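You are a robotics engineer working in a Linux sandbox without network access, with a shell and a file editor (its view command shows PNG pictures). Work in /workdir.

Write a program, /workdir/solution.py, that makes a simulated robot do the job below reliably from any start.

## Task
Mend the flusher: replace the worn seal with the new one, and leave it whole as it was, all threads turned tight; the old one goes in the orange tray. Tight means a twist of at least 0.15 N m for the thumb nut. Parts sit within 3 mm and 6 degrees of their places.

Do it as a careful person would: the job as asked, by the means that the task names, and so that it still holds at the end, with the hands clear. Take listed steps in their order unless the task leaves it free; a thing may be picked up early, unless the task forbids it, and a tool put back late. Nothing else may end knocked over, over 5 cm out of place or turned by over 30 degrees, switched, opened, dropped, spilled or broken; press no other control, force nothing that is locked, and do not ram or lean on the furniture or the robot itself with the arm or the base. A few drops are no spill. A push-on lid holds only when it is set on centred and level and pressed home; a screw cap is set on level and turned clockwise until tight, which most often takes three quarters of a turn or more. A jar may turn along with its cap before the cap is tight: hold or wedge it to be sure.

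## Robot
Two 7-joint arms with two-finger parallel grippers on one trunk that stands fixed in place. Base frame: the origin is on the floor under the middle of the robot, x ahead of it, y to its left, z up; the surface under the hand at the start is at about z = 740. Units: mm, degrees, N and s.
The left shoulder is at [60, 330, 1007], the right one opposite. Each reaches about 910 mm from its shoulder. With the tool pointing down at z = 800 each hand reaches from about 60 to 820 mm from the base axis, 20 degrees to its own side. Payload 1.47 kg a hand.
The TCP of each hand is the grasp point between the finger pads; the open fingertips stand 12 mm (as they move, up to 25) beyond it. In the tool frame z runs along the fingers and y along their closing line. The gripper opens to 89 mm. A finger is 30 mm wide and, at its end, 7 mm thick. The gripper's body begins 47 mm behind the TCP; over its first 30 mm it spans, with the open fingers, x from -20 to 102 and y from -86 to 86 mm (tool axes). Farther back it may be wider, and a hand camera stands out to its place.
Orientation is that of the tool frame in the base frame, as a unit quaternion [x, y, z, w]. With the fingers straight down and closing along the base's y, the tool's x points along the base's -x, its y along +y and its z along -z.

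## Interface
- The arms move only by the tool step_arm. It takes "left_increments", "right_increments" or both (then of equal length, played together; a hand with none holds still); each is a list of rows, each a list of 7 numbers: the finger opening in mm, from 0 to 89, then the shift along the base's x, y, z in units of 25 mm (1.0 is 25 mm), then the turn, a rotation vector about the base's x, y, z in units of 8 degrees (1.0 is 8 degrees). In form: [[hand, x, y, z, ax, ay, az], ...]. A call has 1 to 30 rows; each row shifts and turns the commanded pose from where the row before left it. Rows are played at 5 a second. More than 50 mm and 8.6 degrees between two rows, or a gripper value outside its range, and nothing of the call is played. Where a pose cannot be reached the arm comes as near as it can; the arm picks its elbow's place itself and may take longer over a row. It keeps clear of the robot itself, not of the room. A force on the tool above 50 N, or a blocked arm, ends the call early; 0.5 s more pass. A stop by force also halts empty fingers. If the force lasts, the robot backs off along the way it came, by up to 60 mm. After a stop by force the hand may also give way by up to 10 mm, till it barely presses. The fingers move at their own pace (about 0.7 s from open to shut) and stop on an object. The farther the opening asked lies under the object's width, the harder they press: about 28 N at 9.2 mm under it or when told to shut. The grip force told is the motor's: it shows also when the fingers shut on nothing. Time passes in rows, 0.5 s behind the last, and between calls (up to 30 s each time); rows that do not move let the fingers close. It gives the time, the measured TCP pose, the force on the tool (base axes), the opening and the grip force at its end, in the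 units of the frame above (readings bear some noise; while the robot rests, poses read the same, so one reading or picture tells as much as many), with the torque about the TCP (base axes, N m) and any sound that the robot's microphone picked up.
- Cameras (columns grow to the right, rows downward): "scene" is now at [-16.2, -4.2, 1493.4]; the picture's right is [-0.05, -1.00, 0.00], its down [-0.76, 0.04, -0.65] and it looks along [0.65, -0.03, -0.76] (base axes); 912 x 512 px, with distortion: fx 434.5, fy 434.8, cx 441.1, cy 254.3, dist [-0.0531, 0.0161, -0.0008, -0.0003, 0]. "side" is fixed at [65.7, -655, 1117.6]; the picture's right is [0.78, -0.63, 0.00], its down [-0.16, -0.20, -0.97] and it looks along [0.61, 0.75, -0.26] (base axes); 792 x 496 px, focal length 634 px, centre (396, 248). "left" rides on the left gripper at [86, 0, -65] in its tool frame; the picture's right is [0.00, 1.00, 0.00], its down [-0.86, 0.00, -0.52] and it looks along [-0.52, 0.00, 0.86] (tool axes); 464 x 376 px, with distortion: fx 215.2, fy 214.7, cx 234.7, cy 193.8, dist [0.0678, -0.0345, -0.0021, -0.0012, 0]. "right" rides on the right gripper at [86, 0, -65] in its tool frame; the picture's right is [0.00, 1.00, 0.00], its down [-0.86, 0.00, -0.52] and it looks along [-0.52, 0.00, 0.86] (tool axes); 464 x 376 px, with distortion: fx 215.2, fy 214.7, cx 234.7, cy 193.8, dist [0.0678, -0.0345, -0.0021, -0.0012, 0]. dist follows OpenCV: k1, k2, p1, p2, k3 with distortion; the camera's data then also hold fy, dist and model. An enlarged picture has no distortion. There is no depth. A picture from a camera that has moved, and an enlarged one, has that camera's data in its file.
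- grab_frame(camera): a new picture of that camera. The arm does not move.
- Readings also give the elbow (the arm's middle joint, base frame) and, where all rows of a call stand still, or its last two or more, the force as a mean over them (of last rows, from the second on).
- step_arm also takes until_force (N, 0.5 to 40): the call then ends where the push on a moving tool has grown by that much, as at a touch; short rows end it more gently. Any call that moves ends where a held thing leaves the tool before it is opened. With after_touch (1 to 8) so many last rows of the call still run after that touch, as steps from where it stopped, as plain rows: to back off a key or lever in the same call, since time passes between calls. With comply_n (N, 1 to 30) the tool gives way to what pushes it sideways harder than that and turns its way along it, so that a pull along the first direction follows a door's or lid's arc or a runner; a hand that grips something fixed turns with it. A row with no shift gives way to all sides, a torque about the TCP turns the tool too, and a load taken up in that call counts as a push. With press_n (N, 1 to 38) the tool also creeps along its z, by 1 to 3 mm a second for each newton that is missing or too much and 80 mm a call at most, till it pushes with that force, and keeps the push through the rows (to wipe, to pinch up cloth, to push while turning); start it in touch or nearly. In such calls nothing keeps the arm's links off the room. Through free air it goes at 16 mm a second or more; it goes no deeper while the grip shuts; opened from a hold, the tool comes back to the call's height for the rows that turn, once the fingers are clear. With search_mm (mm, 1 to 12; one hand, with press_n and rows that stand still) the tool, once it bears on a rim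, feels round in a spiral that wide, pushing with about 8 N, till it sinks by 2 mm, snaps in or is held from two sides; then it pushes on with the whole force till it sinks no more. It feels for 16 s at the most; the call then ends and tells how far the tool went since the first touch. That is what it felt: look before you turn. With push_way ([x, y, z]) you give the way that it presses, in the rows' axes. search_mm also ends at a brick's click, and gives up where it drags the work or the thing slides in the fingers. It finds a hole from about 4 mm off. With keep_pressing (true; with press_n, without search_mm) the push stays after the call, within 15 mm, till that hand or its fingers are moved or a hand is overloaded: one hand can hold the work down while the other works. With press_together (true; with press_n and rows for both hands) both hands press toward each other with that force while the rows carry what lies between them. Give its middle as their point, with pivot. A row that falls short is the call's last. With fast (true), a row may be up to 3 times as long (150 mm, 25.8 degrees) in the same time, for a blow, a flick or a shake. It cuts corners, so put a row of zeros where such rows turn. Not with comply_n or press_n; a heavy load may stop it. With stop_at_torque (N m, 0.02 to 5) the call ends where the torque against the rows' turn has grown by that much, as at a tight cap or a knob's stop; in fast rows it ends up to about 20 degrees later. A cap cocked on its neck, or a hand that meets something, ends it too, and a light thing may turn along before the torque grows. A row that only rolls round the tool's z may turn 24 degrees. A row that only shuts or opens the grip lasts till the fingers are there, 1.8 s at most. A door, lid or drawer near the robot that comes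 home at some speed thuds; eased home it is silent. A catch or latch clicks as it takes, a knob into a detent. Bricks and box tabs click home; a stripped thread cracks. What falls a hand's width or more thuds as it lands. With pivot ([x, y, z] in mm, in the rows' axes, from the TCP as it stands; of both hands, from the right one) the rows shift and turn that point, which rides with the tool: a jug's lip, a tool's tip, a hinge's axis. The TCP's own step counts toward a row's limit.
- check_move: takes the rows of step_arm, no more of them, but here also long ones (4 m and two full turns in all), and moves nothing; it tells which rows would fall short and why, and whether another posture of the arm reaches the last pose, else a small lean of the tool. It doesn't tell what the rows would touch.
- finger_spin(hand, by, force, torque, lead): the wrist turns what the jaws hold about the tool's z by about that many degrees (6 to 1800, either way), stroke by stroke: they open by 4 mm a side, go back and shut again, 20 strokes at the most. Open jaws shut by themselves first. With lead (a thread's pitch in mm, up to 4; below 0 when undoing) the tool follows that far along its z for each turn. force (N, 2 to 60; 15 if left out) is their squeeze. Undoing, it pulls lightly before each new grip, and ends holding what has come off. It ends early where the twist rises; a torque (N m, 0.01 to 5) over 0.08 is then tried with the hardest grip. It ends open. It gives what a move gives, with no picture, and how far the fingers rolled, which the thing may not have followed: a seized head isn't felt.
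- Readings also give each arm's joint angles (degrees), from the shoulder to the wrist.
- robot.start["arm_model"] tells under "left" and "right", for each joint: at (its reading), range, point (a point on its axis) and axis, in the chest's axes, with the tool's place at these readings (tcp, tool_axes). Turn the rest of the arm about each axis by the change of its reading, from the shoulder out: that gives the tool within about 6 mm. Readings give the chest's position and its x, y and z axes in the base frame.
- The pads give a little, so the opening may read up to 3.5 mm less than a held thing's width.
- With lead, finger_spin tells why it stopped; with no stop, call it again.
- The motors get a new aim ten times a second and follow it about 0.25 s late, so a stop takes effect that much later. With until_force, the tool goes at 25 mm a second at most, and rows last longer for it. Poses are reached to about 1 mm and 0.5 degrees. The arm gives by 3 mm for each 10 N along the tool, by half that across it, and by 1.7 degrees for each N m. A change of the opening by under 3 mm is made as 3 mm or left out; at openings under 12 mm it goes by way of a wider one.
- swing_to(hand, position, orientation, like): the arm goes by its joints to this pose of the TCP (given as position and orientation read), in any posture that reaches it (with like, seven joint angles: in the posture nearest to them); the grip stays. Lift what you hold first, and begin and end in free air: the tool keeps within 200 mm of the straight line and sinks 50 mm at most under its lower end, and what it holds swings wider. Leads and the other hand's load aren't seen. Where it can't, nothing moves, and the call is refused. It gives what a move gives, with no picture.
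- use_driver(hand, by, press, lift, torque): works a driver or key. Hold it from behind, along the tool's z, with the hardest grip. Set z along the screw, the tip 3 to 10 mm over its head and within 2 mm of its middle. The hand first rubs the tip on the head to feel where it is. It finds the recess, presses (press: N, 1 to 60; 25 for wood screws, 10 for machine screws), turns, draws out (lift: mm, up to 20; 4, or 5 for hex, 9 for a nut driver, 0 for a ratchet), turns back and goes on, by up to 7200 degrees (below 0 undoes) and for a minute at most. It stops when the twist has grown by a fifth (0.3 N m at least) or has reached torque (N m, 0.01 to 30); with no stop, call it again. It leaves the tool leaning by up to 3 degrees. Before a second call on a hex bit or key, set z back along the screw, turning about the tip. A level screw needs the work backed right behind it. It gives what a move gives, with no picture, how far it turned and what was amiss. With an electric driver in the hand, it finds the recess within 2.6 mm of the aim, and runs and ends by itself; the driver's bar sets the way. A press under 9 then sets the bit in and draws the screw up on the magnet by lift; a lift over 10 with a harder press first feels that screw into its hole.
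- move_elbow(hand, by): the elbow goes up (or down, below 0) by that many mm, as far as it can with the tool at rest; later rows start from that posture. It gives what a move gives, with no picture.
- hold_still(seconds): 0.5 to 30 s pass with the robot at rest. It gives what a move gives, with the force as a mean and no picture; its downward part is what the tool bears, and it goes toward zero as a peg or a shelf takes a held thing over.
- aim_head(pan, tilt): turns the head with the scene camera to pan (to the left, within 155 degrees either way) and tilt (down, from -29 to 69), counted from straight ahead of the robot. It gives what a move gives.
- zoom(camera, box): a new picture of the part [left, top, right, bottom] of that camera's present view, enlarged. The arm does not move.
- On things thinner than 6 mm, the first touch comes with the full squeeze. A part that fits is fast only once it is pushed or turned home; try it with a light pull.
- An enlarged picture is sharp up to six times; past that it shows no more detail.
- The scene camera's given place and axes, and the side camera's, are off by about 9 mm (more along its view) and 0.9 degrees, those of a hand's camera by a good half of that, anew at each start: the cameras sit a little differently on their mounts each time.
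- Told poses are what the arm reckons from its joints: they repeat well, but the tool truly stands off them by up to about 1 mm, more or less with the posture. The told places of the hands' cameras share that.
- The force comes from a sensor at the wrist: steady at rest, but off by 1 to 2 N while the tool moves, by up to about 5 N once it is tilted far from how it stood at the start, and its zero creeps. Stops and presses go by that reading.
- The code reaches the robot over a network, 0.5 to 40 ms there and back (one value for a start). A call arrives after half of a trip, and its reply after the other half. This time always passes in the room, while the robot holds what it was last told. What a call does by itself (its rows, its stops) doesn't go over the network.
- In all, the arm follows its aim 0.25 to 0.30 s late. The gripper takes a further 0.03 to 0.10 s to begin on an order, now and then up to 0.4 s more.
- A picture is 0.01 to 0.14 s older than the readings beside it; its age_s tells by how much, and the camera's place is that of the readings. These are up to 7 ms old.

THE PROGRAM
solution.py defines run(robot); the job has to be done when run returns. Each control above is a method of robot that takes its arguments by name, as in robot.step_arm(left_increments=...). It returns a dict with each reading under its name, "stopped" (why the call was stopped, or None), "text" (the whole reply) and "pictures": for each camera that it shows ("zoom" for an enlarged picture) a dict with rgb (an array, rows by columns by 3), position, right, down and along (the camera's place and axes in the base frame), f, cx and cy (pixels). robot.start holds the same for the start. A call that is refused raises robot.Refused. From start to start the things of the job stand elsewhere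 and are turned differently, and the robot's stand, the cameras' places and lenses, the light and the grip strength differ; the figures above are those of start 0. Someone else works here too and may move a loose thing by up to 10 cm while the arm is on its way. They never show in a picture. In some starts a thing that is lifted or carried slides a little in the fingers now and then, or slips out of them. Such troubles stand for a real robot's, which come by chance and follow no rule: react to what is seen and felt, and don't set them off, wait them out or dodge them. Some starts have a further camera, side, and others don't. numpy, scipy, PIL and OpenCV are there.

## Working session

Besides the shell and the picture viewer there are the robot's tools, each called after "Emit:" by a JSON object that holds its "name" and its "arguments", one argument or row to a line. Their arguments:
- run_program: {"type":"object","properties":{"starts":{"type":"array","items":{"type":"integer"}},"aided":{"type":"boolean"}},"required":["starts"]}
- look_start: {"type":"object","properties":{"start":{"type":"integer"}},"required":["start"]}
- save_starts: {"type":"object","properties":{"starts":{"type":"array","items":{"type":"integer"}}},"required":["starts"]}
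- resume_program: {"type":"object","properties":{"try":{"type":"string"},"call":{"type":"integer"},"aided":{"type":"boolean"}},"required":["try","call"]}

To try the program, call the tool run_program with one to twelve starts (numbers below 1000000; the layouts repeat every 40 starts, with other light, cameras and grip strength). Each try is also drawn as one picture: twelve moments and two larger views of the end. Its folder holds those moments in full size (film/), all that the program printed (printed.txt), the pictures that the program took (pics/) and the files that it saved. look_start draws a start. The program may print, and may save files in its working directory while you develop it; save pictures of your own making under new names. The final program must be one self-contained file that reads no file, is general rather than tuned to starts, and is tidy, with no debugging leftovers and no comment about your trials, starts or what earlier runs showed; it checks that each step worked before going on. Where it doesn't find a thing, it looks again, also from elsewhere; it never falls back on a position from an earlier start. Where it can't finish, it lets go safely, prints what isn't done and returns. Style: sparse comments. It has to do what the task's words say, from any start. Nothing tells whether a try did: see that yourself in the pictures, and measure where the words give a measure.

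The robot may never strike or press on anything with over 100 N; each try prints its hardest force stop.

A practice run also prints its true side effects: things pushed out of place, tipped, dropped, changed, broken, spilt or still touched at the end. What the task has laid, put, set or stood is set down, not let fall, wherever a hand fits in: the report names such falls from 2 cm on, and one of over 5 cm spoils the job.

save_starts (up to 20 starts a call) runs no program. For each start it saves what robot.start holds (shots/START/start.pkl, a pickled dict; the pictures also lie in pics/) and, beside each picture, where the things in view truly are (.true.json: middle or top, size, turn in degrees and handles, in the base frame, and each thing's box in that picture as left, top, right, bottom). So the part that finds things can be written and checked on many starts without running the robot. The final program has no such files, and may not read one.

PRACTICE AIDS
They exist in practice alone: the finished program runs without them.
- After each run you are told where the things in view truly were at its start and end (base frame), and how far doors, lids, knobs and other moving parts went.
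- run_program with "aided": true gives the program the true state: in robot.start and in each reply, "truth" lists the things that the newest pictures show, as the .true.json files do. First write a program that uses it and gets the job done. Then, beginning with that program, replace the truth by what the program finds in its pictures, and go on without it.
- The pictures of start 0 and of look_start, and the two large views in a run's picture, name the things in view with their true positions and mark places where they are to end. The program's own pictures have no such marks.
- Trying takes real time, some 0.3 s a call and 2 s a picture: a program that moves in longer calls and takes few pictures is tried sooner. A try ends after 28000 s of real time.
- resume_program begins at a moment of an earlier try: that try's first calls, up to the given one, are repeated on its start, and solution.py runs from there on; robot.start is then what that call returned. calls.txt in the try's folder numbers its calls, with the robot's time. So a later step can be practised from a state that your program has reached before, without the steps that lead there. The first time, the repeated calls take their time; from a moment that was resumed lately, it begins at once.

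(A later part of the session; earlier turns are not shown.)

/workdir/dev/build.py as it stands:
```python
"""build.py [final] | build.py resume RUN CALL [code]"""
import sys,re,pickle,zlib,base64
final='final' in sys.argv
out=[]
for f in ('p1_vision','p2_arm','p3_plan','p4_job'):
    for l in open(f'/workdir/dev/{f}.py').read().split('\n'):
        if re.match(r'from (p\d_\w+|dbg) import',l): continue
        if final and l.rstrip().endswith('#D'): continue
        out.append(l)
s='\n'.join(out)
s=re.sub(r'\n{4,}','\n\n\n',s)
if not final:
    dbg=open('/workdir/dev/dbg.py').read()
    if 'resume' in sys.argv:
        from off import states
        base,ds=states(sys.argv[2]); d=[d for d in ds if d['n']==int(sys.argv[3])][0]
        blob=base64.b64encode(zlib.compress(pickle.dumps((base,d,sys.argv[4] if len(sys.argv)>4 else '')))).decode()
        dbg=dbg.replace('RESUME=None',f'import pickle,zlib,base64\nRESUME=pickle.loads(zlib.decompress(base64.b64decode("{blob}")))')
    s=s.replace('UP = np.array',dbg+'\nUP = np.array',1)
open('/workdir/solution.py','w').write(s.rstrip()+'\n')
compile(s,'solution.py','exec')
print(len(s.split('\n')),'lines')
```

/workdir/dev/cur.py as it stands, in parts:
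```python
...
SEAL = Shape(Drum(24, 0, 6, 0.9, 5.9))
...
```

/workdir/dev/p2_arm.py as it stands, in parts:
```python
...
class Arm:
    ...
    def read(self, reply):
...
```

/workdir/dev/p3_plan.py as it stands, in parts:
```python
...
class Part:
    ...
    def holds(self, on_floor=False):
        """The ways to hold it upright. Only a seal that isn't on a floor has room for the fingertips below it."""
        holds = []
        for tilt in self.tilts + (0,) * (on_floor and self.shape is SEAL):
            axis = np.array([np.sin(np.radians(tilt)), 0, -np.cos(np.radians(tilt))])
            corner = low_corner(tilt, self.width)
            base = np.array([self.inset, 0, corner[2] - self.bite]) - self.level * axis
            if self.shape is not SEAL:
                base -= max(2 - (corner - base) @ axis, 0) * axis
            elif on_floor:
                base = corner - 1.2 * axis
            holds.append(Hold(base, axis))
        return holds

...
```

```bash
cd /workdir; sed -n 1,360p dev/p4_job.py
```

```text
from p3_plan import *  #D
from dbg import log, err, Spy, keep, save_state, restore  #D


# ---------------------------------------------------------------- the job

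SURE = 0.38
HOVER = 62.0
TRAY = Shape(Drum(92, 0, 25))
PITCH, THREAD, STROKE, TIGHT = 1.25, 8.0, 150.0, 0.15
HOPS = [r * np.array([np.cos(a), np.sin(a), 0]) for r, n in ((0, 1), (0.9, 5), (1.8, 8))
        for a in r + np.linspace(0, 2 * np.pi, n, endpoint=False)]


class Job:
    def __init__(self, robot):
        self.robot = robot
        self.arms = [Arm(robot, "left"), Arm(robot, "right")]
        self.worn = Part("worn seal", SEAL, "dark", 50, 3, 5.5, tilts=(34, 44), inset=-6)
        self.new = Part("new seal", SEAL, "red", 50, 3, 5.5, tilts=(34, 44), inset=-6)
        self.tube = Part("lift tube", TUBE, "white", 56, 38, 15)
        self.float = Part("float", FLOAT, "yellow", 72, 18, 10, entries=(110,))
        self.cage = Part("valve cage", CAGE, "blue", 35, 62, 12, entries=(100, 68))
        self.nut = Part("thumb nut", NUT, "white", 118, 7, 4.5, tilts=(0,))
        self.cap = Part("rod cap", CAP, "green", 136, 10, 7)
        self.wanted = [self.new, self.tube, self.float, self.cage, self.nut, self.cap]
        self.stack = [self.worn, *self.wanted[1:]]
        self.parts = [self.worn, *self.wanted]
        self.flusher = self.tray = self.spares = self.arm = self.table = None
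        self.leaflet = np.zeros((0, 3))
        self.bad_spots, self.false_finds = [], []

    def other(self, arm):
        return self.arms[arm is self.arms[0]]

    def built(self, but=None):
        return sum((p.shape.raised(p.rests) for p in self.stack if p is not but), SEAT)

    def loose(self):
        held = [arm.part for arm in self.arms]
        return [p for p in self.parts if p not in self.stack and p not in held]

    def discarded(self):
        return self.worn in self.loose() and self.worn.base is not None and apart(self.worn.base, self.tray) < 38

    def things(self, but=()):
        points = [self.leaflet] + [skin(p.shape, p.base, p.axis) for p in self.loose()
                                   if p not in but and p.base is not None]
        if "flusher" not in but:
            points.append(skin(self.built(), self.flusher))
        for name, place in (("tray", self.tray), ("spares", self.spares)):
            if name not in but:
                points.append(skin(TRAY, at(place, TABLE), gap=12.0))
        return points

    def room(self, arm, but=(), opening=None):
        other = self.other(arm)
        balls = other.balls(other.told, 89)
        ways = unit(grid(*[[-1, 0, 1]] * 3))
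        return Room(arm, self.things(but) + [(balls[:, None, :3] + balls[:, None, 3:] * ways).reshape(-1, 3)], opening)

    # ------------------------------------------------------------ getting about

    def travel(self, arm, goal):
        """Through free air, and by feel wherever it goes down among the things on the table."""
        self.give_way(self.other(arm))
        for pose in self.room(arm).path(arm.aim, goal):
            if pose.place[2] > min(arm.aim.place[2] - 15, TABLE + 130):
                arm.move(pose, 28.0 if arm.part else 42.0)
            elif not arm.feel(pose, 7):
                self.bad_spots.append(at(pose.place, TABLE)[None])
                arm.feel(raised(arm.aim, 30), 7)
                raise Trouble("something is in the hand's way")
            arm.lift_elbow()

    def aside(self, arm):
        place = arm.shoulder + [270, np.sign(arm.shoulder[1]) * 120, 125]
        return Pose(place, tool(arm.heading(place)))

    def give_way(self, arm):
        if np.linalg.norm(arm.aim.place - self.aside(arm).place) > 20:
            for pose in self.room(arm).path(arm.aim, self.aside(arm)):
                arm.move(pose)

    def withdraw(self, arm):
        """Straight up, till the fingers are above what stands close by."""
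        points = np.vstack(self.things())
        close = points[np.linalg.norm((points - arm.aim.place)[:, :2], axis=1) < 50]
        rise = close[:, 2].max(initial=TABLE + 15) + 40 - arm.aim.place[2]
        if rise > 0 and not any(arm.feel(goal, 8) for goal in [raised(arm.aim, rise)] * 2):
            raise Trouble("the hand is caught")

    def vantage(self, arm, point, swing=0.0):
        """A free pose at the point or above it, from which the camera sees what lies below."""
        room = self.room(arm)
        poses = (Pose(point + z * UP, tool(arm.heading(point), tilt) @ turn([0, 0, swing]))
                 for z in (0, 70, 140) for tilt in (0, 10, 20, 32))
        return next((pose for pose in poses if room.clearance(pose) > 8), None)

    # ------------------------------------------------------------ finding things

    def survey(self):
        """Finds the things of the job, the leaflet and the free table with the head's camera."""
        for arm in sorted(self.arms, key=lambda arm: -abs(arm.told.place[1])):
            goal = self.aside(arm)
            if arm.aim.place[2] < goal.place[2] - 10:
                arm.play(Pose(at(arm.aim.place, goal.place[2]), arm.aim.axes), 40.0)
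            arm.swing(goal)
        flusher = seal = tray = board = table = None
        for pan, tilt in ((0, 48), (15, 42), (-15, 42), (30, 55), (-30, 55)):
            self.robot.aim_head(pan=pan, tilt=tilt)
            view = View(self.robot.grab_frame(camera="scene")["pictures"]["scene"])
            if flusher is None:
                flusher = next((at(p, TABLE) for p in patches(view, "blue", TABLE + 80, 4300) if self.untried(p)), None)
            if seal is None:
                seal = next((p - 4 * UP for p in patches(view, "red", TABLE + 18, 1550)), None)
            if tray is None:
                trays = (tray_in(view, p, 30) for p in patches(view, "orange", TABLE + 15, 15000))
                tray = next((place for place, whole in trays if whole), None)
            if flusher is not None:
                board = board or leaflet_in(view, flusher)
                table = table or bare_table(view, flusher)
            if board and seal is not None and tray is not None:
                break
        for name, place in (("flusher", flusher), ("new seal", seal), ("orange tray", tray)):
            if place is None:
                raise Trouble(f"the {name} can't be found")
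        self.flusher, self.new.base, self.spares, self.tray, self.table = flusher, seal, seal, tray, table
        if board:
            face = grid(np.linspace(0, 1, 26), np.linspace(-225, 225, 36))
            sheets = [np.column_stack([152 * face[:, 0] + x, face[:, 1], z * face[:, 0]]) for x, z in ((-8, 272), (45, 0))]
            self.leaflet = board[0] + np.vstack(sheets) @ turn(board[1] * UP).T
        self.arm = min(self.arms, key=lambda arm: max(apart(arm.shoulder, p) for p in (flusher, seal)))
        log("survey", self.arm.side, err("valve seat", self.flusher), err("new seal", self.new.base), err("orange tray", self.tray), board)  #D

    def untried(self, place):
        return all(apart(place, p) > 20 for p in self.false_finds)

    def calibrate(self, arm, shape, guess, axis=UP):
        """Works out how the camera sits on the hand from several views of one thing; gives that thing's place."""
        arm.grip(89)
        views, places = [], []
        for swing, height, radius in ((0, 80, 50), (50, 35, 16), (-50, 35, 16), (0, 35, 16), (25, 60, 16)):
            points = skin(shape, guess, axis)
            top = points[:, 2].max()
            pose = self.vantage(arm, at(guess, top + height), swing)
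            if pose is None or len(views) == 4:
                continue
            self.travel(arm, pose)
            for reach in (radius, 130):
                view = arm.look(around(points[points[:, 2] > top - 70], reach))
                fits = search(view, shape, guess, reach, 14, axis)
                log("cal", swing, reach, [(f.base - guess, round(f.score, 2)) for f in fits[:1]])  #D
                if fits and fits[0].score > SURE:
                    if apart(fits[0].base, guess) > 25:
                        views, places = [], []
                    views.append(view)
                    places.append(fits[0].base)
                    guess = at(fits[0].base, guess[2])
                    break
        if len(views) >= 3:
            rows = np.vstack([np.hstack([np.eye(3)[:, :2], -view.axes]) for view in views])
            solved = np.linalg.lstsq(rows, (np.array(places) - guess).ravel(), rcond=None)[0]
            fit = refine(views, shape, guess + at(solved, 0), axis, mount=arm.mount + np.append(solved[2:], np.zeros(3)),
                         loose=1.0, reaches=(7, 6, 5, 4, 3, 2, 1.5, 1.5))
            log("mount", fit.mount, round(fit.score, 2), err("valve seat" if shape is not SEAL else "worn seal", fit.base))  #D
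            if fit.score > SURE:
                arm.mount, arm.calibrated = fit.mount, True
                return fit.base
        return guess if views else None

    def meet_flusher(self):
        place = self.calibrate(self.arm, self.built(), self.flusher)
        if place is None:
            self.false_finds.append(self.flusher)
            self.give_way(self.arm)
            self.arm = None
            raise Trouble("the flusher isn't where it seemed to be")
        self.flusher = place

    def overviews(self, near):
        """Spots on the table, the nearest first, each with a view from above it."""
        places, edge = self.table
        spots = [spot for spot in grid([300.0, 500.0, 700.0], span(600, 200), [TABLE])
                 if np.linalg.norm(places[edge > 0] - spot, axis=1).min() < 100]
        for spot in [at(near, TABLE), *sorted(spots, key=lambda spot: apart(spot, near))]:
            arm = min(self.arms, key=lambda a: max(apart(a.shoulder, spot), 720) + (a is not self.arm))
            self.give_way(self.other(arm))
            if not arm.part:
                arm.opening = 89.0
            pose = self.vantage(arm, spot + (ROD + (110 if arm.part else 50)) * UP)
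            if pose is not None:
                self.travel(arm, pose)
                yield spot, arm.look(around(spot[None], 170))

    def flusher_in(self, view, near, radius):
        """The flusher's place; its last part may be anywhere on the rod."""
        shapes = [self.built()]
        for part in self.stack[-1:]:
            shapes.insert(0, self.built(part).amid(Shape(Drum(part.shape.radius, part.home, ROD + 20))))
        for part in [p for p in self.stack if p.shape.radius > 20][-1:]:
            shapes.append(part.shape.raised(part.rests).amid(self.built(part)))
        for shape in shapes:
            fits = search(view, shape, near, radius)
            log("  flusher", radius, [round(f.score, 2) for f in fits], fits and err("valve seat", fits[0].base))  #D
            if fits and fits[0].score > SURE + 0.06:
                return fits[0].base
        return None

    def sight_flusher(self, arm):
        """Measures the flusher's place from where the hand is; gives the view, or None if it had to be sought."""
        top = max([p.home + p.shape.height for p in self.stack if p.shape.radius > 20] + [50])
        frame = Shape(Drum(34, top - 12, top), Drum(8, top, self.built().height))
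        for radius in (4, 25):
            view = arm.look(around(skin(frame, self.flusher), radius))
            place = self.flusher_in(view, self.flusher, radius)
            if place is not None:
                self.flusher = place
                return view
        for spot, view in self.overviews(self.flusher):
            place = self.flusher_in(view, spot, 150)
            if place is not None:
                self.flusher = place
                return None
        raise Trouble("the flusher can't be found")

    def sight_rod(self, arm):
        """The parts have play on the rod, so the aim is taken from its tip."""
        tip = Shape(Drum(4, ROD - 12, ROD, 1.2))
        view = arm.look(around(skin(tip, self.flusher), 4))
        fit = search(view, tip.amid(self.built()), self.flusher, 2.0)[0]
        log("  rod", round(fit.score, 2), fit.base - self.flusher, err("valve seat", fit.base))  #D
        keep("rod", view, base=fit.base)  #D
        if fit.score > SURE and apart(fit.base, self.flusher) < 2.5:
            self.flusher = fit.base

    def on_rod(self, view, part):
        """Where the part shows on the rod, if it does."""
        keep("level", view, name=part.name, flusher=self.flusher, stack=[(p.name, p.rests) for p in self.stack])  #D
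        shifts = grid(span(2, 0.7), span(2, 0.7), [0.0])
        starts = []
        for level in part.home + np.append(0, np.arange(1.6, ROD + 3 - part.home, 0.8)):
            shape = part.shape.amid(self.built(part).raised(-level))
            scores = sweep(view, shape, self.flusher + level * UP, UP, shifts, 0.7)
            starts.append((scores.max(), shape, self.flusher + level * UP + shifts[scores.argmax()]))
        home = refine([view], *starts[0][1:], give=(1, 1, 0.1))
        away = max((refine([view], *start[1:], give=(1, 1, 2)) for start in sorted(starts, key=lambda s: s[0])[-4:]),
                   key=lambda fit: fit.score)
        fit = home if home.score > away.score - 0.1 else away
        log("  level", part.name, round(home.score, 2), round(away.score, 2), away.base - self.flusher - part.home * UP, "home" if fit is home else "AWAY")  #D
        shape = part.shape.amid(self.built(part).raised(TABLE - fit.base[2]))
        return fit.base if fit.score > SURE and part.shows(view, shape, fit.base, UP) else None

    def spot_part(self, view, part, near, radius, axes, floors):
        """Looks for the part at rest within radius of near; tells whether it is there, and notes how it lies."""
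        others = [self.flusher] + [p.middle(p.base, p.axis) for p in self.loose() if p is not part and p.base is not None]
        best = 0.0
        for axis in axes:
            lying = abs(axis[2]) < 0.7
            for floor in floors[:1] if lying and radius > 50 else floors:
                start = part.resting(at(near, floor), axis)
                for fit in search(view, part.shape, start, radius, axis=axis, tip=5.0 * lying, keep=2):
                    middle = part.middle(fit.base, fit.axis)
                    merit = fit.score * len(view.edges_of(part.shape, fit.base, fit.axis, 1.2)[0]) ** 0.3
                    if (merit > best and fit.score > SURE + 0.07 * (radius > 50)
                            and all(apart(middle, p) > 14 for p in others) and (radius < 50 or self.untried(middle))
                            and part.shows(view, part.shape, fit.base, fit.axis)):
                        best, part.base, part.axis = merit, fit.base, fit.axis
                        score = fit.score  #D
        log("  spot", part.name, radius, len(axes), best and (round(score, 2), round(part.floor() - TABLE, 1), part.axis, err(part.name, part.middle(part.base, part.axis) - part.shape.height / 2 * UP, part)))  #D
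        return best > 0

    def sight_part(self, arm, part):
        """Measures a loose part's place from where the hand is."""
        middle = part.middle(part.base, part.axis)
        axes = [part.axis] + [-part.axis] * (not part.reversible)
        floors = sorted({round(part.floor()), *FLOORS})
        for radius in (8, 30):
            view = arm.look(around(skin(part.shape, part.base, part.axis), radius))
            keep("part", view, name=part.name, base=part.base, axis=part.axis)  #D
            if self.spot_part(view, part, middle, radius, axes, floors):
                if part is self.new and part.floor() > TABLE + 10:
                    self.spares = part.base
                return
        self.false_finds.append(middle)
        part.lose(middle)
        raise Lost(f"the {part.name} isn't where it was")

    def sight_hold(self, arm):
        """Measures how the part sits in the fingers; tells whether it has slid."""
        part, (place, axes) = arm.part, arm.told
        base, axis = arm.held()
        shape = SEAL.squeezed(axes, (arm.width + 0.7) / part.width) if part.shape is SEAL else part.shape
        view = arm.look(around(skin(part.shape, base, axis), 9))
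        view.load = None
        keep("hold", view, base=base, axis=axis, name=part.name)  #D
        still = refine([view], shape, base, axis, (1, 1, 0.1), 0.1, reaches=(5, 4, 3, 2, 1.5, 1.5))
        shifts = grid(span(13, 0.7), [0.0], span(13, 0.7)) @ axes.T + axes[:, 1] * ((still.base - base) @ axes[:, 1])
        starts = []
        for tilt in span(30, 5):
            way = turn(tilt * axes[:, 1]) @ axis
            middle = base + part.level * (axis - way)
            scores = sweep(view, shape, middle, way, shifts, 0.7)
            starts.append((scores.max(), middle + shifts[scores.argmax()], way))
        slid = max((refine([view], shape, b, way, (3, 3, 3), 3.0) for _, b, way in sorted(starts, key=lambda s: s[0])[-4:]),
                   key=lambda fit: fit.score)
        fit = slid if slid.score > still.score + (0.22 if part.shape is SEAL else 0.12) else still
        log("  hold", part.name, round(still.score, 2), (still.base - base) @ axes, "|", round(slid.score, 2), (slid.base - base) @ axes, np.degrees((slid.axis - axis) @ axes), "SLID" if fit is slid else "", "true", err(part.name, fit.base, part))  #D
        if fit.score > SURE - 0.1:
            arm.hold = Hold((fit.base - place) @ axes, fit.axis @ axes)
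        return fit is slid

    def seek(self, part):
        """Looks for a part that has slipped or been moved: on the rod, close by, then all over the table."""
        near = part.last_seen
        if apart(near, self.flusher) < 45 and near[2] > TABLE + 30:
            part.rests, part.checked, part.fast = ROD, False, False
            self.stack.append(part)
            return
        for spot, view in self.overviews(near):
            keep("over", view, name=part.name, spot=spot)  #D
            ledges = [TABLE + 18] + [TABLE + self.nut.home] * (self.cage in self.stack)
            floors = [*FLOORS, *ledges * (apart(spot, self.flusher) < 150)]
            if any(self.spot_part(view, part, spot, 150, axes, floors) for axes in ([UP], part.tumbles())):
                return
        self.false_finds = []
        raise Trouble(f"the {part.name} can't be found")

    # ------------------------------------------------------------ at the flusher

    def over_flusher(self, arm, holds, part, rises, hover, back=0.0):
        """Brings the hand over the flusher and sights it; gives the view and the pose for the part at height 0."""
        for _ in range(5):
            self.give_way(self.other(arm))
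            before = self.flusher
            pose = self.room(arm, ["flusher"], part.width + 16).choose(holds, before, rises)[1]
            if pose is None:
                raise Trouble("the flusher is out of reach")
            if not arm.part:
                arm.opening = part.width + 16
            self.travel(arm, Pose(pose.place + hover * UP - back * unit(at(pose.axes[:, 0], 0)), pose.axes))
            view = self.sight_flusher(arm)
            if view and apart(before, self.flusher) < 4:
                if self.cap not in self.stack:
                    self.sight_rod(arm)
                return view, Pose(pose.place + self.flusher - before, pose.axes)
        raise Trouble("the flusher doesn't hold still")

    def over_part(self, part):
        """Opens the hand over the uppermost part on the rod and measures where that sits."""
        hover = self.built().height + 18 - part.level + part.bite
        view, pose = self.over_flusher(self.arm, part.holds(), part, (min(part.rests, ROD - 20), ROD + 8), hover)
        place = self.on_rod(view, part)
        if place is None:
            self.stack.remove(part)
            part.lose(self.flusher)
            raise Lost(f"the {part.name} isn't on the rod")
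        level = place[2] - TABLE
        part.rests = part.home if level < part.home + 1.5 else level
        part.offset, part.checked = at(place - self.flusher, 0), True
```

```bash
cd /workdir; sed -n 361,720p dev/p4_job.py; cat dev/dbg.py
```

```text
        return pose

    def reach_down(self, arm, pose, part):
        arm.move(Pose(at(pose.place, arm.aim.place[2]), pose.axes), 20.0)
        if not arm.feel(pose, 6):
            raise Trouble(f"the fingers met something on the way to the {part.name}")

    def close_on(self, arm, part, base, axis=UP):
        arm.grip(part.width - 12)
        arm.part, arm.hold = part, part.held_at(arm.told, base, axis)
        log("  grip", part.name, arm.width, arm.force)  #D
        arm.check_hold()

    def slide(self, arm, z, slack, pushes):
        """Moves the held part along the rod till the TCP is at z, giving way sideways each time it rubs."""
        for force, step in pushes:
            if arm.feel(Pose(at(arm.aim.place, z), arm.aim.axes), force, step):
                return True
            log("   rubs", arm.part.name, round(z - arm.aim.place[2], 1), arm.force - slack)  #D
            arm.play(Pose(arm.aim.place + np.clip(0.4 * at(arm.force - slack, 0), -0.7, 0.7), arm.aim.axes), 1.0)
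        return False

    def take_off(self, part):
        arm = self.arm
        pose = self.over_part(part)
        if part is self.cap:
            pose = Pose(pose.place + part.offset, pose.axes)
        self.reach_down(arm, raised(pose, part.rests), part)
        part.fast, slack = False, arm.force
        if part is self.nut:
            self.unscrew(pose)
        else:
            self.close_on(arm, part, self.flusher + part.offset + part.rests * UP)
        self.stack.remove(part)
        if part not in (self.cap, self.nut):
            arm.play(pose_for(arm.hold, at(self.flusher, arm.held()[0][2]), heading_of(pose)), 1.0)
        forces = (25, 35) if part is self.cap else (5, 5, 6, 6, 7, 8, 8, 9)
        if not self.slide(arm, pose.place[2] + ROD + 9, slack, [(force, 5.0) for force in forces]):
            self.leave_on_rod(arm)
            raise Trouble(f"the {part.name} sticks on the rod")

    def leave_on_rod(self, arm):
        part = arm.part
        part.rests, part.checked, part.fast = max(arm.held()[0][2] - TABLE, part.home), False, False
        self.stack.append(part)
        arm.let_go(part.width + 16)
        self.withdraw(arm)

    def stroke(self, pose, way, **options):
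        """Turns the open hand back, then the nut by one stroke (way 1 is clockwise), about the wrist's middle."""
        arm, nut = self.arm, self.nut
        for swing in (0, way * STROKE / 2):
            arm.move(Pose(pose.place + nut.rests * UP, turn(swing * UP) @ tool(arm.heading(self.flusher))))
        arm.spin(by=way * STROKE, lead=way * PITCH, **options)
        nut.rests = float(np.clip(nut.rests - way * PITCH * STROKE / 360, nut.home, nut.home + THREAD))

    def unscrew(self, pose):
        arm, nut = self.arm, self.nut
        for _ in range(30):
            if nut.rests >= nut.home + THREAD - 0.3 or "come off" in arm.stopped:
                self.close_on(arm, nut, self.flusher + (arm.told.place[2] - pose.place[2]) * UP)
                if arm.feel(raised(arm.aim, 7), 3, 1.4):
                    return
                arm.let_go(nut.width + 16)
            self.stroke(pose, -1, force=30)
        raise Trouble("the thumb nut doesn't come off")

    def snug(self):
        """The last degrees, pressing down so that the flusher doesn't turn along; gives the twist reached."""
        arm = self.arm
        arm.move(Pose(arm.aim.place, turn(15 * UP) @ tool(arm.heading(self.flusher))))
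        slack, twists = arm.torque[2], []
        arm.grip(0)
        arm.play(raised(arm.aim, -3.5), 1.2)
        while len(twists) < 34 and sum(twists[-3:]) < 3 * 2 * TIGHT:
            arm.play(Pose(arm.aim.place, turn(-1.2 * UP) @ arm.aim.axes), 1.0)
            twists.append(arm.torque[2] - slack)
        log("  snug", [int(100 * t) for t in twists], arm.force, arm.width)  #D
        arm.play(raised(arm.aim, 3.5), 2.0)
        arm.grip(self.nut.width + 16)
        return np.convolve(twists, np.ones(3) / 3).max()

    def tighten(self):
        arm, nut = self.arm, self.nut
        pose = self.over_part(nut)
        self.reach_down(arm, raised(pose, nut.rests), nut)
        twists = [0.0]
        for _ in range(int((nut.rests - nut.home) / PITCH * 360 / STROKE) + 6):
            self.stroke(pose, 1, torque=TIGHT)
            if arm.stopped:
                twists.append(self.snug())
            if twists[-1] > 1.6 * TIGHT or sum(twist > 1.25 * TIGHT for twist in twists) > 1:
                break
        self.withdraw(arm)
        self.over_part(nut)
        nut.fast = nut.rests == nut.home and max(twists) > 1.25 * TIGHT
        if not nut.fast:
            raise Trouble("the thumb nut isn't tight")

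    def thread(self, arm, pose, entry):
        """Lowers the held part past the height at which it has to find a hole or a shaft; gives the pose that did it."""
        for hop in HOPS:
            aim = Pose(pose.place + hop, pose.axes)
            arm.feel(raised(aim, entry + 2), 6)
            if arm.feel(raised(aim, entry - 5), 4, 1.2):
                return aim
            level = arm.aim.place[2] - pose.place[2]
            log("   caught", arm.part.name, round(level - entry, 1), hop, arm.told.place - arm.aim.place, arm.force)  #D
            if level < entry - 1.7 and (arm.part is self.cap or arm.feel(raised(aim, entry - 5), 8, 1.2)):
                return aim
            arm.feel(raised(aim, max(level, entry) + 2), 8)
        arm.feel(raised(pose, ROD + 9), 8)
        raise Trouble(f"the {arm.part.name} doesn't go on")

    def suits(self, arm, part, hold):
        """Whether the part can be put on the rod when it is held like that."""
        room = self.room(arm, ["flusher"], part.width + 16)
        return (-12 < tilt_of(hold.axis) < max(part.tilts) + 15
                and room.choose([hold], self.flusher, (part.home, ROD + 12))[1] is not None)

    def put_on(self, part):
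        arm = self.arm
        end = part.home + THREAD * (part is self.nut)
        for _ in range(3):
            pose = self.over_flusher(arm, [arm.hold], part, (end, ROD + 12), ROD + 12, part.shape.radius + 10)[1]
            if not self.sight_hold(arm):
                break
        pose = pose_for(arm.hold, self.flusher, heading_of(pose))
        arm.move(raised(pose, ROD + 8), 20.0)
        slack = arm.force
        for entry in part.entries:
            pose = self.thread(arm, pose, entry)
        if part is self.cap:
            arm.feel(raised(pose, end - 12), 22, 1.2)
        elif self.slide(arm, pose.place[2] + end + 4, slack, [(5, 5.0), (6, 5.0), (7, 3.0), (9, 2.0), (11, 2.0)]):
            arm.feel(raised(arm.aim, -10), 4, 1.2)
        log("   on", part.name, round(arm.told.place[2] - pose.place[2] - end, 1), arm.force)  #D
        self.leave_on_rod(arm)

    def press_cap(self):
        arm, cap = self.arm, self.cap
        if cap.rests != cap.home:
            pose = self.over_part(cap)
            pose = raised(Pose(pose.place + cap.offset, pose.axes), cap.shape.height - cap.level + cap.bite)
            arm.grip(0)
            arm.move(raised(pose, cap.rests + 6), 20.0)
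            arm.feel(raised(pose, cap.home - 20), 22, 1.2)
            self.withdraw(arm)
            self.over_part(cap)
        cap.fast = cap.rests == cap.home
        if not cap.fast:
            raise Trouble("the rod cap isn't home")

    # ------------------------------------------------------------ on the table

    def park(self, arm, users):
        """Puts what the arm holds on the table, where the users can take it up again."""
        part = arm.part
        stance, askew = part.stance(arm.hold)
        places, edge = self.table
        places, edge = places[edge > 45], edge[edge > 45]
        gaps = cKDTree(np.vstack(self.things() + self.bad_spots)[:, :2]).query(places[:, :2])[0]
        cost = np.linalg.norm(places - self.flusher, axis=1) - np.minimum(edge, 110)
        cost -= 2 * np.minimum(gaps, 200 if askew else 90)
        for user in users:
            cost += 3 * np.maximum(np.linalg.norm((places - user.shoulder)[:, :2], axis=1) - (440 if askew else 600), 0)
        room = self.room(arm, opening=part.width + 16)
        for place in places[gaps > 55][np.argsort(cost[gaps > 55])][:400]:
            pose = room.choose([stance], place, (0, HOVER))[1]
            if pose is not None and room.clearance(pose) > 12:
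                self.travel(arm, raised(pose, 35))
                self.set_down(arm, place)
                return
        raise Trouble(f"there is no room for the {part.name}")

    def set_down(self, arm, place):
        part = arm.part
        self.sight_hold(arm)
        stance, askew = part.stance(arm.hold)
        pose = pose_for(stance, place, heading_of(arm.aim))
        arm.move(raised(pose, 30), 20.0)
        touched = not (arm.feel(raised(pose, 13), 4) and arm.feel(raised(pose, -14), 3, 1.2))
        log("  down", part.name, round(arm.aim.place[2] - pose.place[2], 1), arm.force)  #D
        if not touched or arm.aim.place[2] - pose.place[2] > 17:
            self.bad_spots.append(place[None])
            arm.feel(raised(pose, 35), 4)
            raise Trouble(f"there is no flat top under the {part.name}")
        part.axis = arm.held()[1] if askew else UP
        part.base = part.resting(at(part.middle(*arm.held()), place[2]), part.axis)
        arm.let_go(part.width + 14)
        arm.move(raised(arm.aim, HOVER), 15.0)
        self.sight_part(arm, part)

    def grasp_for(self, arm, part):
        """The pose in which to take a loose part, if the arm can."""
        trays = [name for name, place in (("tray", self.tray), ("spares", self.spares)) if apart(place, part.base) < 92]
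        room = self.room(arm, [part, *trays], part.width + 16)
        if lean(part.axis) > 20:
            return next((pose for pose in part.righting_grasps(arm.heading(part.base))
                         if min(room.clearance(raised(pose, z)) for z in (0, HOVER / 2, HOVER)) > 2), None)
        holds = part.holds(part.floor() < TABLE + 8)
        good = [hold for hold in holds if part is not self.worn and self.suits(arm, part, hold)]
        return room.choose(good, part.base, (0, HOVER))[1] or room.choose(holds, part.base, (0, HOVER))[1]

    def pick(self, part, arms):
        """Takes a loose part with the first of the arms that can."""
        for _ in range(4):
            for arm in arms:
                self.give_way(self.other(arm))
                before, pose = part.base, self.grasp_for(arm, part)
                if pose is not None:
                    break
            else:
                raise Trouble(f"the {part.name} is out of reach")
            if not arm.calibrated:
                part.base = self.calibrate(arm, part.shape, before, part.axis)
                if part.base is None:
                    part.lose(before)
                return
            arm.opening, axis = part.width + 16, part.axis
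            self.travel(arm, raised(pose, HOVER))
            self.sight_part(arm, part)
            if np.linalg.norm(part.base - before) < 4 and axis @ part.axis > 0.998:
                self.reach_down(arm, Pose(pose.place + part.base - before, pose.axes), part)
                self.close_on(arm, part, part.base, part.axis)
                arm.move(raised(arm.aim, 30), 10.0)
                return
        raise Trouble(f"the {part.name} doesn't hold still")

    def discard(self, arm):
        stance = self.worn.stance(arm.hold)[0]
        for _ in range(4):
            before = self.tray
            pose = self.room(arm, ["tray"], self.worn.width + 14).choose([stance], before, (0, 90))[1]
            if pose is None:
                self.park(arm, self.arms)
                return
            self.travel(arm, raised(pose, 90))
            place, whole = tray_in(arm.look(), before, 110)
            log("  tray", whole, place is not None and err("orange tray", place))  #D
            if place is None:
                places = (tray_in(view, spot, 110)[0] for spot, view in self.overviews(before))
                place = next((place for place in places if place is not None), None)
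            if place is None:
                break
            self.tray = place
            if whole and apart(before, place) < 10:
                self.set_down(arm, before)
                place, whole = tray_in(arm.look(), before, 110)
                if whole:
                    self.tray = place
                return
        raise Trouble("the orange tray can't be found")

    # ------------------------------------------------------------ the order of work

    def step(self):
        """Does the next thing that is due; tells whether there was one."""
        save_state(self)  #D
        arm = self.arm
        holder = next((a for a in self.arms if a.part), None)
        missing = [p for p in self.loose() if p.base is None]
        top = self.stack[-1] if self.stack else None
        in_order = self.stack == self.wanted[:len(self.stack)]
        due = self.wanted[len(self.stack)] if in_order and top is not self.cap else None
        if arm is None:
            self.survey()
        elif not arm.calibrated:
            self.meet_flusher()
        elif holder and holder.part is self.worn:
            self.discard(holder)
        elif holder is arm and arm.part is due and self.discarded() and self.suits(arm, due, arm.hold):
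            self.put_on(due)
        elif holder:
            self.park(holder, [arm] if holder is arm else self.arms)
        elif top and not top.checked:
            self.over_part(top)
        elif missing:
            self.seek(missing[0])
        elif not in_order:
            self.take_off(top)
        elif not self.discarded():
            self.pick(self.worn, sorted(self.arms, key=lambda a: apart(a.shoulder, self.tray)))
        elif top is self.nut and not top.fast and top.rests < top.home + THREAD + 3:
            self.tighten()
        elif top is self.cap and not top.fast:
            self.press_cap()
        elif top and top.rests != top.home:
            self.take_off(top)
        elif due:
            self.pick(due, [arm, self.other(arm)])
        else:
            return False
        return True

    def work(self):
        troubles = []
        for _ in range(120):
            try:
                if not self.step():
                    return
            except (Trouble, self.robot.Refused) as trouble:
                log("TROUBLE", trouble)  #D
                print("Trouble:", trouble)  #D
                troubles.append(str(trouble))
                if troubles.count(str(trouble)) > (5 if isinstance(trouble, Lost) else 2):
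                    raise
                for arm in self.arms:
                    if self.arm and not arm.part:
                        self.withdraw(arm)
        raise Trouble("the work doesn't get on")

    def let_go_safely(self, arm):
        if arm.part and apart(arm.held()[0], self.flusher) < 5:
            arm.feel(raised(arm.aim, -ROD), 4)
            self.leave_on_rod(arm)
        elif arm.part:
            self.park(arm, [arm])

    def finish(self):
        """Empties the hands and takes them away."""
        for arm in self.arms if self.arm else []:
            for action in (self.let_go_safely, self.lower_and_open, self.withdraw, self.give_way):
                try:
                    action(arm)
                except (Trouble, self.robot.Refused) as trouble:
                    print(f"While clearing the {arm.side} hand: {trouble}.")

    def lower_and_open(self, arm):
        if arm.part:
            arm.feel(Pose(at(arm.aim.place, TABLE), arm.aim.axes), 4)
            arm.let_go(arm.part.width + 16)

    def undone(self):
        items = [] if self.tray is not None and self.discarded() else ["the worn seal isn't in the orange tray"]
        items += [f"the {p.name} isn't in its place" for p in self.wanted
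                  if p not in self.stack or not p.checked or p.rests != p.home]
        return items + ["the thumb nut isn't tight"] * (not self.nut.fast)


def run(robot):
    robot = Spy(robot)  #D
    job = Job(robot)
    restore(job, globals())  #D
    try:
        job.work()
    except (Trouble, robot.Refused) as trouble:
        print(f"Stopped: {trouble}.")
    job.finish()
    for item in job.undone():
        print(f"Not done: {item}.")
import numpy as np, time
np.set_printoptions(precision=1,suppress=True,linewidth=250)
S={'t':0,'truth':{},'n':0,'t0':time.time(),'lines':[]}
def log(*a):
    S['lines'].append(' '.join([f"[{S['n']} {S['t']:.0f}s]"]+[str(x).replace('array','').replace('np.float64','') for x in a]))
    with open('log.txt','a') as f: f.write(S['lines'][-1]+'\n')
def err(name,p,part=None):
    t=S['truth'].get(name)
    if t is None: return f'at {np.round(p,1)}'
    c=np.array(t.get('centre',t.get('top')),float)
    if part is not None: c[2]-=part.shape.height/2
    d=np.array(p)-c
    return f"err {np.round(d if part is not None else d[:2],1)}"+(f" tilt {t['tilt']}" if t.get('tilt') else '')
class Spy:
    def __init__(s,r):
        s.r=r; s.start=RESUME[0]['start'] if RESUME else r.start; s.Refused=r.Refused; s.note(r.start)
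    def note(s,r):
        S['t']=r.get('time_s',S['t'])
        for t in r.get('truth',[]) or []: S['truth'][t['name']]=t
    def __getattr__(s,n):
        f=getattr(s.r,n)
        def g(**k):
            r=f(**k); S['n']+=1; s.note(r)
            extra=[l for l in r['text'].split('\n') if l.strip() and not l.startswith(('left_','right_','chest','head','time_s','stopped')) and 'allow a turn' not in l]
            if n not in('zoom','grab_frame','aim_head'):
                h=k.get('hand') or ('left' if 'left_increments' in k else 'right')
                odd=r.get('stopped') and 'until_force' not in k
                if extra or odd or n!='step_arm':
                    log('      #',n,{a:b for a,b in k.items() if not isinstance(b,list)},'|',r.get('stopped'),extra,r[h+'_position'],r[h+'_gripper_width'],np.round(r[h+'_joint angles']))
                with open('trace.txt','a') as fh:
                    rows=k.get(h+'_increments') or [[0]*7]
                    fh.write(f"{S['n']} {S['t']} {n} {h} n{len(rows)} g{rows[0][0]:.0f} d{np.round(np.sum(rows,0)[1:4]*25,1)} p{r[h+'_position']} F{r[h+'_ft_force']} T{r[h+'_wrist_torque']} w{r[h+'_gripper_width']} j{np.round(r[h+'_joint angles'])} {r.get('stopped')} {extra}\n")
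            return r
        return g

def keep(kind,view,**k):
    import pickle
    S['k']=S.get('k',0)+1
    d=dict(kind=kind,n=S['n'],rgb=view.rgb.astype(np.uint8),eye=view.eye,axes=view.axes,f=view.f,c=view.c,dist=view.dist,fingers=view.fingers,load=view.load and ([tuple(d) for d in view.load[0].drums],*view.load[1:]),**k)
    with open('views.pkl','ab') as f: pickle.dump(d,f)

RESUME=None
def plain(job):
    P=('base','axis','last_seen','rests','offset','checked','fast')
    return dict(n=S['n'],job={k:getattr(job,k) for k in('flusher','tray','spares','bad_spots','false_finds')},arm=job.arm and job.arm.side,stack=[p.name for p in job.stack],
        parts={p.name:{k:getattr(p,k) for k in P} for p in job.parts},
        arms={a.side:dict(aim=tuple(a.aim),told=tuple(a.told),opening=a.opening,width=a.width,mount=a.mount,calibrated=a.calibrated,part=a.part and a.part.name,hold=a.hold and tuple(a.hold)) for a in job.arms})
def save_state(job):
    import pickle
    if job.arm and not S.get('saved'):
        S['saved']=1
        st=dict(job.robot.start); st.pop('truth',None)
        st['pictures']={k:dict(v,rgb=np.zeros_like(v['rgb'])) for k,v in st['pictures'].items() if k in('left','right')}
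        pickle.dump(dict(start=st,table=job.table,leaflet=job.leaflet),open('base.pkl','wb'))
    with open('states.pkl','ab') as f: pickle.dump(plain(job),f)
    log('STEP',[p.name for p in job.stack[-1:]],[a.part.name for a in job.arms if a.part])
def load_state(job,base,d,G):
    by={p.name:p for p in job.parts}
    job.table,job.leaflet=base['table'],base['leaflet']
    job.__dict__.update(d['job']); job.stack=[by[n] for n in d['stack']]
    for n,v in d['parts'].items(): by[n].__dict__.update(v)
    for a in job.arms:
        v=d['arms'][a.side]; a.__dict__.update(v)
        a.aim,a.told=G['Pose'](*v['aim']),G['Pose'](*v['told']); a.part=by.get(v['part']); a.hold=v['hold'] and G['Hold'](*v['hold'])
        if a.side==d['arm']: job.arm=a
def restore(job,G):
    if RESUME:
        base,d,code=RESUME
        load_state(job,base,d,G); S['n']=d['n']
        r=job.robot.hold_still(seconds=0.5)
        for a in job.arms: a.read(r)
        try: exec(code,dict(G,job=job,arm=job.arm,robot=job.robot))
        except G['Trouble'] as t: log('induced',t)
```

```bash
cd /workdir/dev; python3 - <<'E'
s=open('p3_plan.py').read()
s=s.replace("self.tilts + (0,) * (on_floor and self.shape is SEAL):","self.tilts + ((0,) if on_floor and self.shape is SEAL else ()):")
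open('p3_plan.py','w').write(s)
E
python3 build.py; cd ..; ls runs | tail -8; tail -40 runs/018_start13/log.txt | cut -c1-260
```

```text
1589 lines
017_start21
017_start22
017_start23
017_start24
018_start10
018_start13
018_start16
018_start22
[96 308s]   spot thumb nut 8 1 (0.53, (0.0), ([0., 0., 1.]), 'err [0.8 0.8 0. ]')
[96 308s] STEP ['valve cage'] []
[99 312s]   flusher 4 [0.85, 0.85, 0.85] err [ 0.4 -0.5]
[100 312s]   rod 0.66 [-0.1  0.3  0. ] err [ 0.3 -0.2]
[100 312s]   level valve cage 0.77 0.79 [0.9 0.2 0.3] home
[103 318s]   grip valve cage 57.2 [-0.1  0.2  0.8]
[105 325s] STEP ['float'] ['valve cage']
[109 332s]   hold valve cage 0.73 [ 0.3 -0.3 -0.2] | 0.75 [ 0.5 -0.3 -0.3] [-0.1 -0.1  0. ]  true err [0.3 0.5 0.2]
[112 338s]   down valve cage 0.1 [-0.1  0.1  0.8]
[115 341s]   spot valve cage 8 2 (0.76, (0.0), ([0., 0., 1.]), 'err [0.6 0.1 0.5]')
[115 341s] STEP ['float'] []
[118 344s]   flusher 4 [0.7, 0.35, 0.29] err [0.1 0.8]
[119 344s]   rod 0.68 [-0.1 -0.9  0. ] err [ 0.1 -0.1]
[119 344s]   level float 0.84 0.85 [ 0.8  1.3 -0.2] home
[122 350s]   grip float 43.6 [-0.2  0.   0.9]
[124 354s] STEP ['lift tube'] ['float']
[128 363s]   hold float 0.68 [-0.3 -0.2 -0.1] | 0.72 [-0.4 -0.2 -0.2] [ 0.4 -0.   0. ]  true err [ 0.4 -0.1 -0.3]
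[131 368s]   down float 0.0 [-0.2  0.   0.8]
[134 371s]   spot float 8 1 (0.8, (0.0), ([0., 0., 1.]), 'err [ 0.7 -0.4  0. ]')
[134 371s] STEP ['lift tube'] []
[137 374s]   flusher 4 [0.67, 0.3, 0.3] err [1.3 0.3]
[138 374s]   rod 0.7 [-1.   0.8  0. ] err [0.3 1.2]
[138 374s]   level lift tube 0.75 0.76 [ 0.4 -0.5  0.5] home
[141 380s]   grip lift tube 24.1 [ 0.2 -1.7  0.5]
[143 385s] STEP ['worn seal'] ['lift tube']
[146 392s]   hold lift tube 0.63 [-0.8 -0.2 -0.1] | 0.66 [-0.5 -0.1 -0.4] [ 0.1 -0.2  0. ]  true err [ 0.4  0.2 -0.4]
[149 398s]   down lift tube 0.2 [-0.1  0.1  1.3]
[152 400s]   spot lift tube 8 2 (0.61, (0.0), ([0., 0., 1.]), 'err [-0.   0.5  0. ]')
[152 400s] STEP ['worn seal'] []
[155 404s]   flusher 4 [0.86, 0.86, 0.27] err [ 0.6 -1.3]
[156 404s]   rod 0.72 [-0.9  0.6  0. ] err [-0.2 -0.7]
[156 404s]   level worn seal 0.8 0.8 [ 0.9 -0.5 -0.1] home
[159 412s]   grip worn seal 43.9 [-0.2 -0.1  0.9]
[161 414s]    rubs worn seal 105.5 [ 0.9 -0.8  0.1]
[163 419s] STEP [] ['worn seal']
[163 419s] TROUBLE the right arm has no clear path
[163 419s] STEP [] ['worn seal']
[163 419s] TROUBLE the right arm has no clear path
[163 419s] STEP [] ['worn seal']
[163 419s] TROUBLE the right arm has no clear path
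```

```bash
cd /workdir; cat runs/018_start22/log.txt | cut -c1-240 | tail -70
```

```text
[17 31s]   level rod cap 0.66 0.66 [ 0.3 -0.1  0.3] home
[20 34s]   grip rod cap 21.4 [-0.2 -1.  -0.2]
[21 36s]       # step_arm {'until_force': 25} | None ['heard: pop'] [706.5, 188.0, 923.6] 21.4 [ -6.  46.  32.  63. -23.  77.  11.]
[21 36s] STEP ['thumb nut'] ['rod cap']
[24 43s]   hold rod cap 0.6 [-0.3 -0.2 -0. ] | 0.68 [ 1.  -0.3 -0.9] [-1.1  0.1  0. ]  true err [-0.6 -0.8 -0.1]
[27 49s]   down rod cap 0.1 [0.  0.  0.4]
[30 51s]   spot rod cap 8 2 (0.53, (0.0), ([0., 0., 1.]), 'err [ 0.2  0.2 -0.5]')
[30 51s] STEP ['thumb nut'] []
[33 54s]   flusher 4 [0.75, 0.75, 0.34] err [-0.3 -0.7]
[34 54s]   rod 0.58 [-0.2  0.1  0. ] err [-0.5 -0.7]
[34 54s]   level thumb nut 0.47 0.5 [ 1.2 -0.3  1.4] home
[39 72s]       # finger_spin {'hand': 'left', 'by': -150.0, 'lead': -1.25, 'force': 30} | None ['fingers rolled: -150.0', 'strokes: 2'] [706.3, 187.9, 886.4] 44.5 [  2.  44.  17.  68. -12.  70.  81.]
[42 88s]       # finger_spin {'hand': 'left', 'by': -150.0, 'lead': -1.25, 'force': 30} | None ['fingers rolled: -150.0', 'strokes: 2'] [706.6, 188.3, 886.9] 43.7 [ 5. 44. 12. 68. -9. 69. 80.]
[45 104s]       # finger_spin {'hand': 'left', 'by': -150.0, 'lead': -1.25, 'force': 30} | None ['fingers rolled: -150.0', 'strokes: 2'] [706.3, 187.9, 887.4] 44.1 [ 7. 43.  9. 68. -6. 69. 78.]
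[48 120s]       # finger_spin {'hand': 'left', 'by': -150.0, 'lead': -1.25, 'force': 30} | None ['fingers rolled: -150.0', 'strokes: 2'] [706.6, 188.2, 887.6] 44.9 [ 8. 44.  6. 67. -4. 70. 77.]
[51 136s]       # finger_spin {'hand': 'left', 'by': -150.0, 'lead': -1.25, 'force': 30} | None ['fingers rolled: -150.0', 'strokes: 2'] [706.4, 188.1, 888.3] 44.9 [11. 43.  2. 68. -2. 69. 76.]
[54 152s]       # finger_spin {'hand': 'left', 'by': -150.0, 'lead': -1.25, 'force': 30} | None ['fingers rolled: -150.0', 'strokes: 2'] [706.6, 188.5, 889.2] 44.9 [13. 43. -1. 68.  0. 69. 75.]
[57 168s]       # finger_spin {'hand': 'left', 'by': -150.0, 'lead': -1.25, 'force': 30} | None ['fingers rolled: -150.0', 'strokes: 2'] [706.6, 188.2, 888.5] 44.5 [14. 43. -3. 68.  2. 70. 74.]
[60 184s]       # finger_spin {'hand': 'left', 'by': -150.0, 'lead': -1.25, 'force': 30} | None ['fingers rolled: -150.0', 'strokes: 2'] [706.5, 188.2, 890.1] 43.7 [15. 43. -5. 68.  3. 69. 74.]
[63 200s]       # finger_spin {'hand': 'left', 'by': -150.0, 'lead': -1.25, 'force': 30} | None ['fingers rolled: -150.0', 'strokes: 2'] [706.7, 188.2, 890.4] 44.1 [16. 44. -6. 66.  4. 71. 73.]
[66 217s]       # finger_spin {'hand': 'left', 'by': -150.0, 'lead': -1.25, 'force': 30} | None ['fingers rolled: -150.0', 'strokes: 2'] [706.2, 187.2, 891.0] 44.5 [17. 43. -7. 67.  5. 70. 73.]
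[69 233s]       # finger_spin {'hand': 'left', 'by': -150.0, 'lead': -1.25, 'force': 30} | None ['fingers rolled: -150.0', 'strokes: 2'] [706.7, 188.5, 891.5] 44.9 [17. 43. -8. 67.  6. 70. 72.]
[72 249s]       # finger_spin {'hand': 'left', 'by': -150.0, 'lead': -1.25, 'force': 30} | None ['fingers rolled: -150.0', 'strokes: 2'] [706.4, 188.0, 892.6] 44.9 [17. 43. -8. 67.  6. 70. 72.]
[75 265s]       # finger_spin {'hand': 'left', 'by': -150.0, 'lead': -1.25, 'force': 30} | None ['fingers rolled: -150.0', 'strokes: 2'] [707.1, 188.7, 892.1] 44.5 [18. 44. -9. 67.  6. 70. 72.]
[78 282s]       # finger_spin {'hand': 'left', 'by': -150.0, 'lead': -1.25, 'force': 30} | None ['fingers rolled: -150.0', 'strokes: 2'] [706.2, 188.2, 893.0] 44.1 [18. 43. -9. 67.  7. 70. 72.]
[81 295s]       # finger_spin {'hand': 'left', 'by': -150.0, 'lead': -1.25, 'force': 30} | it has come off its thread and is still held ['fingers rolled: -150.0', 'strokes: 2'] [706.5, 187.8, 898.7] 28.9 [18. 43. -9. 67.  7. 71. 72.]
[82 296s]   grip thumb nut 28.9 [ 0.3 -0.2 -0.1]
[84 299s] STEP ['valve cage'] ['thumb nut']
[87 306s]   hold thumb nut 0.64 [0.2 0.3 0. ] | 0.65 [-0.1  0.2  0.3] [-0.   0.3  0. ]  true err [ 0.4 -0.7  0.3]
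[90 312s]   down thumb nut 0.6 [ 0.5 -0.3  0.4]
[93 314s]   spot thumb nut 8 1 (0.48, (0.0), ([0., 0., 1.]), 'err [-0.6 -0.7  0. ]')
[93 314s] STEP ['valve cage'] []
[96 317s]   flusher 4 [0.71, 0.71, 0.31] err [-0.4 -0.8]
[97 317s]   rod 0.64 [ 0.3 -0.2  0. ] err [-0.1 -1. ]
[97 317s]   level valve cage 0.74 0.76 [-0.5  0.2 -0.3] home
[100 323s]   grip valve cage 57.7 [ 0.1 -0.2  0.5]
[102 329s] STEP ['float'] ['valve cage']
[105 336s]   hold valve cage 0.73 [ 0.1  0.1 -0.1] | 0.73 [ 0.3  0.1 -0.2] [-0.1 -0.1  0. ]  true err [-0.7 -0.9 -0. ]
[108 342s]   down valve cage -0.0 [ 0.3 -0.1  0.5]
[111 344s]   spot valve cage 8 2 (0.79, (0.0), ([0., 0., 1.]), 'err [ 0.2 -0.7  0.5]')
[111 344s] STEP ['float'] []
[114 346s]   flusher 4 [0.67, 0.62, 0.34] err [-0.4 -1.2]
[115 346s]   rod 0.68 [0.  0.4 0. ] err [-0.4 -0.8]
[115 346s]   level float 0.8 0.81 [ 0.3 -0.4 -0.2] home
[118 352s]   grip float 43.7 [ 0.3 -0.2  0.3]
[120 357s] STEP ['lift tube'] ['float']
[123 364s] TROUBLE the float has left the hand
[123 364s] STEP ['lift tube'] []
[125 365s]   spot float 150 1 (0.76, (0.0), ([0., 0., 1.]), 'err [-0.1  0.1  0. ]')
[125 365s] STEP ['lift tube'] []
[127 368s]   flusher 4 [0.67, 0.36, 0.32] err [-0.1 -0.5]
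[128 368s]   rod 0.66 [-0.1 -0.2  0. ] err [-0.2 -0.7]
[128 368s]   level lift tube 0.74 0.77 [0.3 0.1 0.7] home
[131 374s]   grip lift tube 23.8 [ 0.4 -0.5  0.4]
[133 379s] STEP ['worn seal'] ['lift tube']
[137 386s]   hold lift tube 0.55 [ 0.2 -0.1 -0. ] | 0.56 [ 0.4 -0.  -0.4] [ 0.2 -0.1  0. ]  true err [-0.7  0.3 -0.2]
[140 392s]   down lift tube 0.4 [ 0.3 -0.2  0.4]
[143 395s]   spot lift tube 8 2 (0.63, (0.0), ([0., 0., 1.]), 'err [-0.3 -0.2  0. ]')
[143 395s] STEP ['worn seal'] []
[145 398s]   flusher 4 [0.81, 0.36, 0.31] err [-0.5 -0.6]
[146 398s]   rod 0.8 [ 0.1 -0.2  0. ] err [-0.4 -0.8]
[146 398s]   level worn seal 0.74 0.77 [-0.1  0.1 -0.8] home
[149 406s]   grip worn seal 44.1 [ 0.  -0.4  2.3]
[151 412s] STEP [] ['worn seal']
[155 426s]   tray True err [0.3 2.3]
[157 427s]   tray True err [0.7 2.3]
[158 427s]   hold worn seal 0.65 [ 0.1 -0.   0.1] | 0.69 [-0.1  0.1  0.3] [ 0.7 -1.7  0.5]  true err [-0.7 -0.5 -0.8] tilt 1
[161 432s]   down worn seal 7.1 [ 0.6 -0.8  0.3]
[164 435s]   spot worn seal 8 1 (0.75, (4.0), ([0., 0., 1.]), 'err [-0.8 -0.   0. ]')
[165 435s] STEP [] []
```

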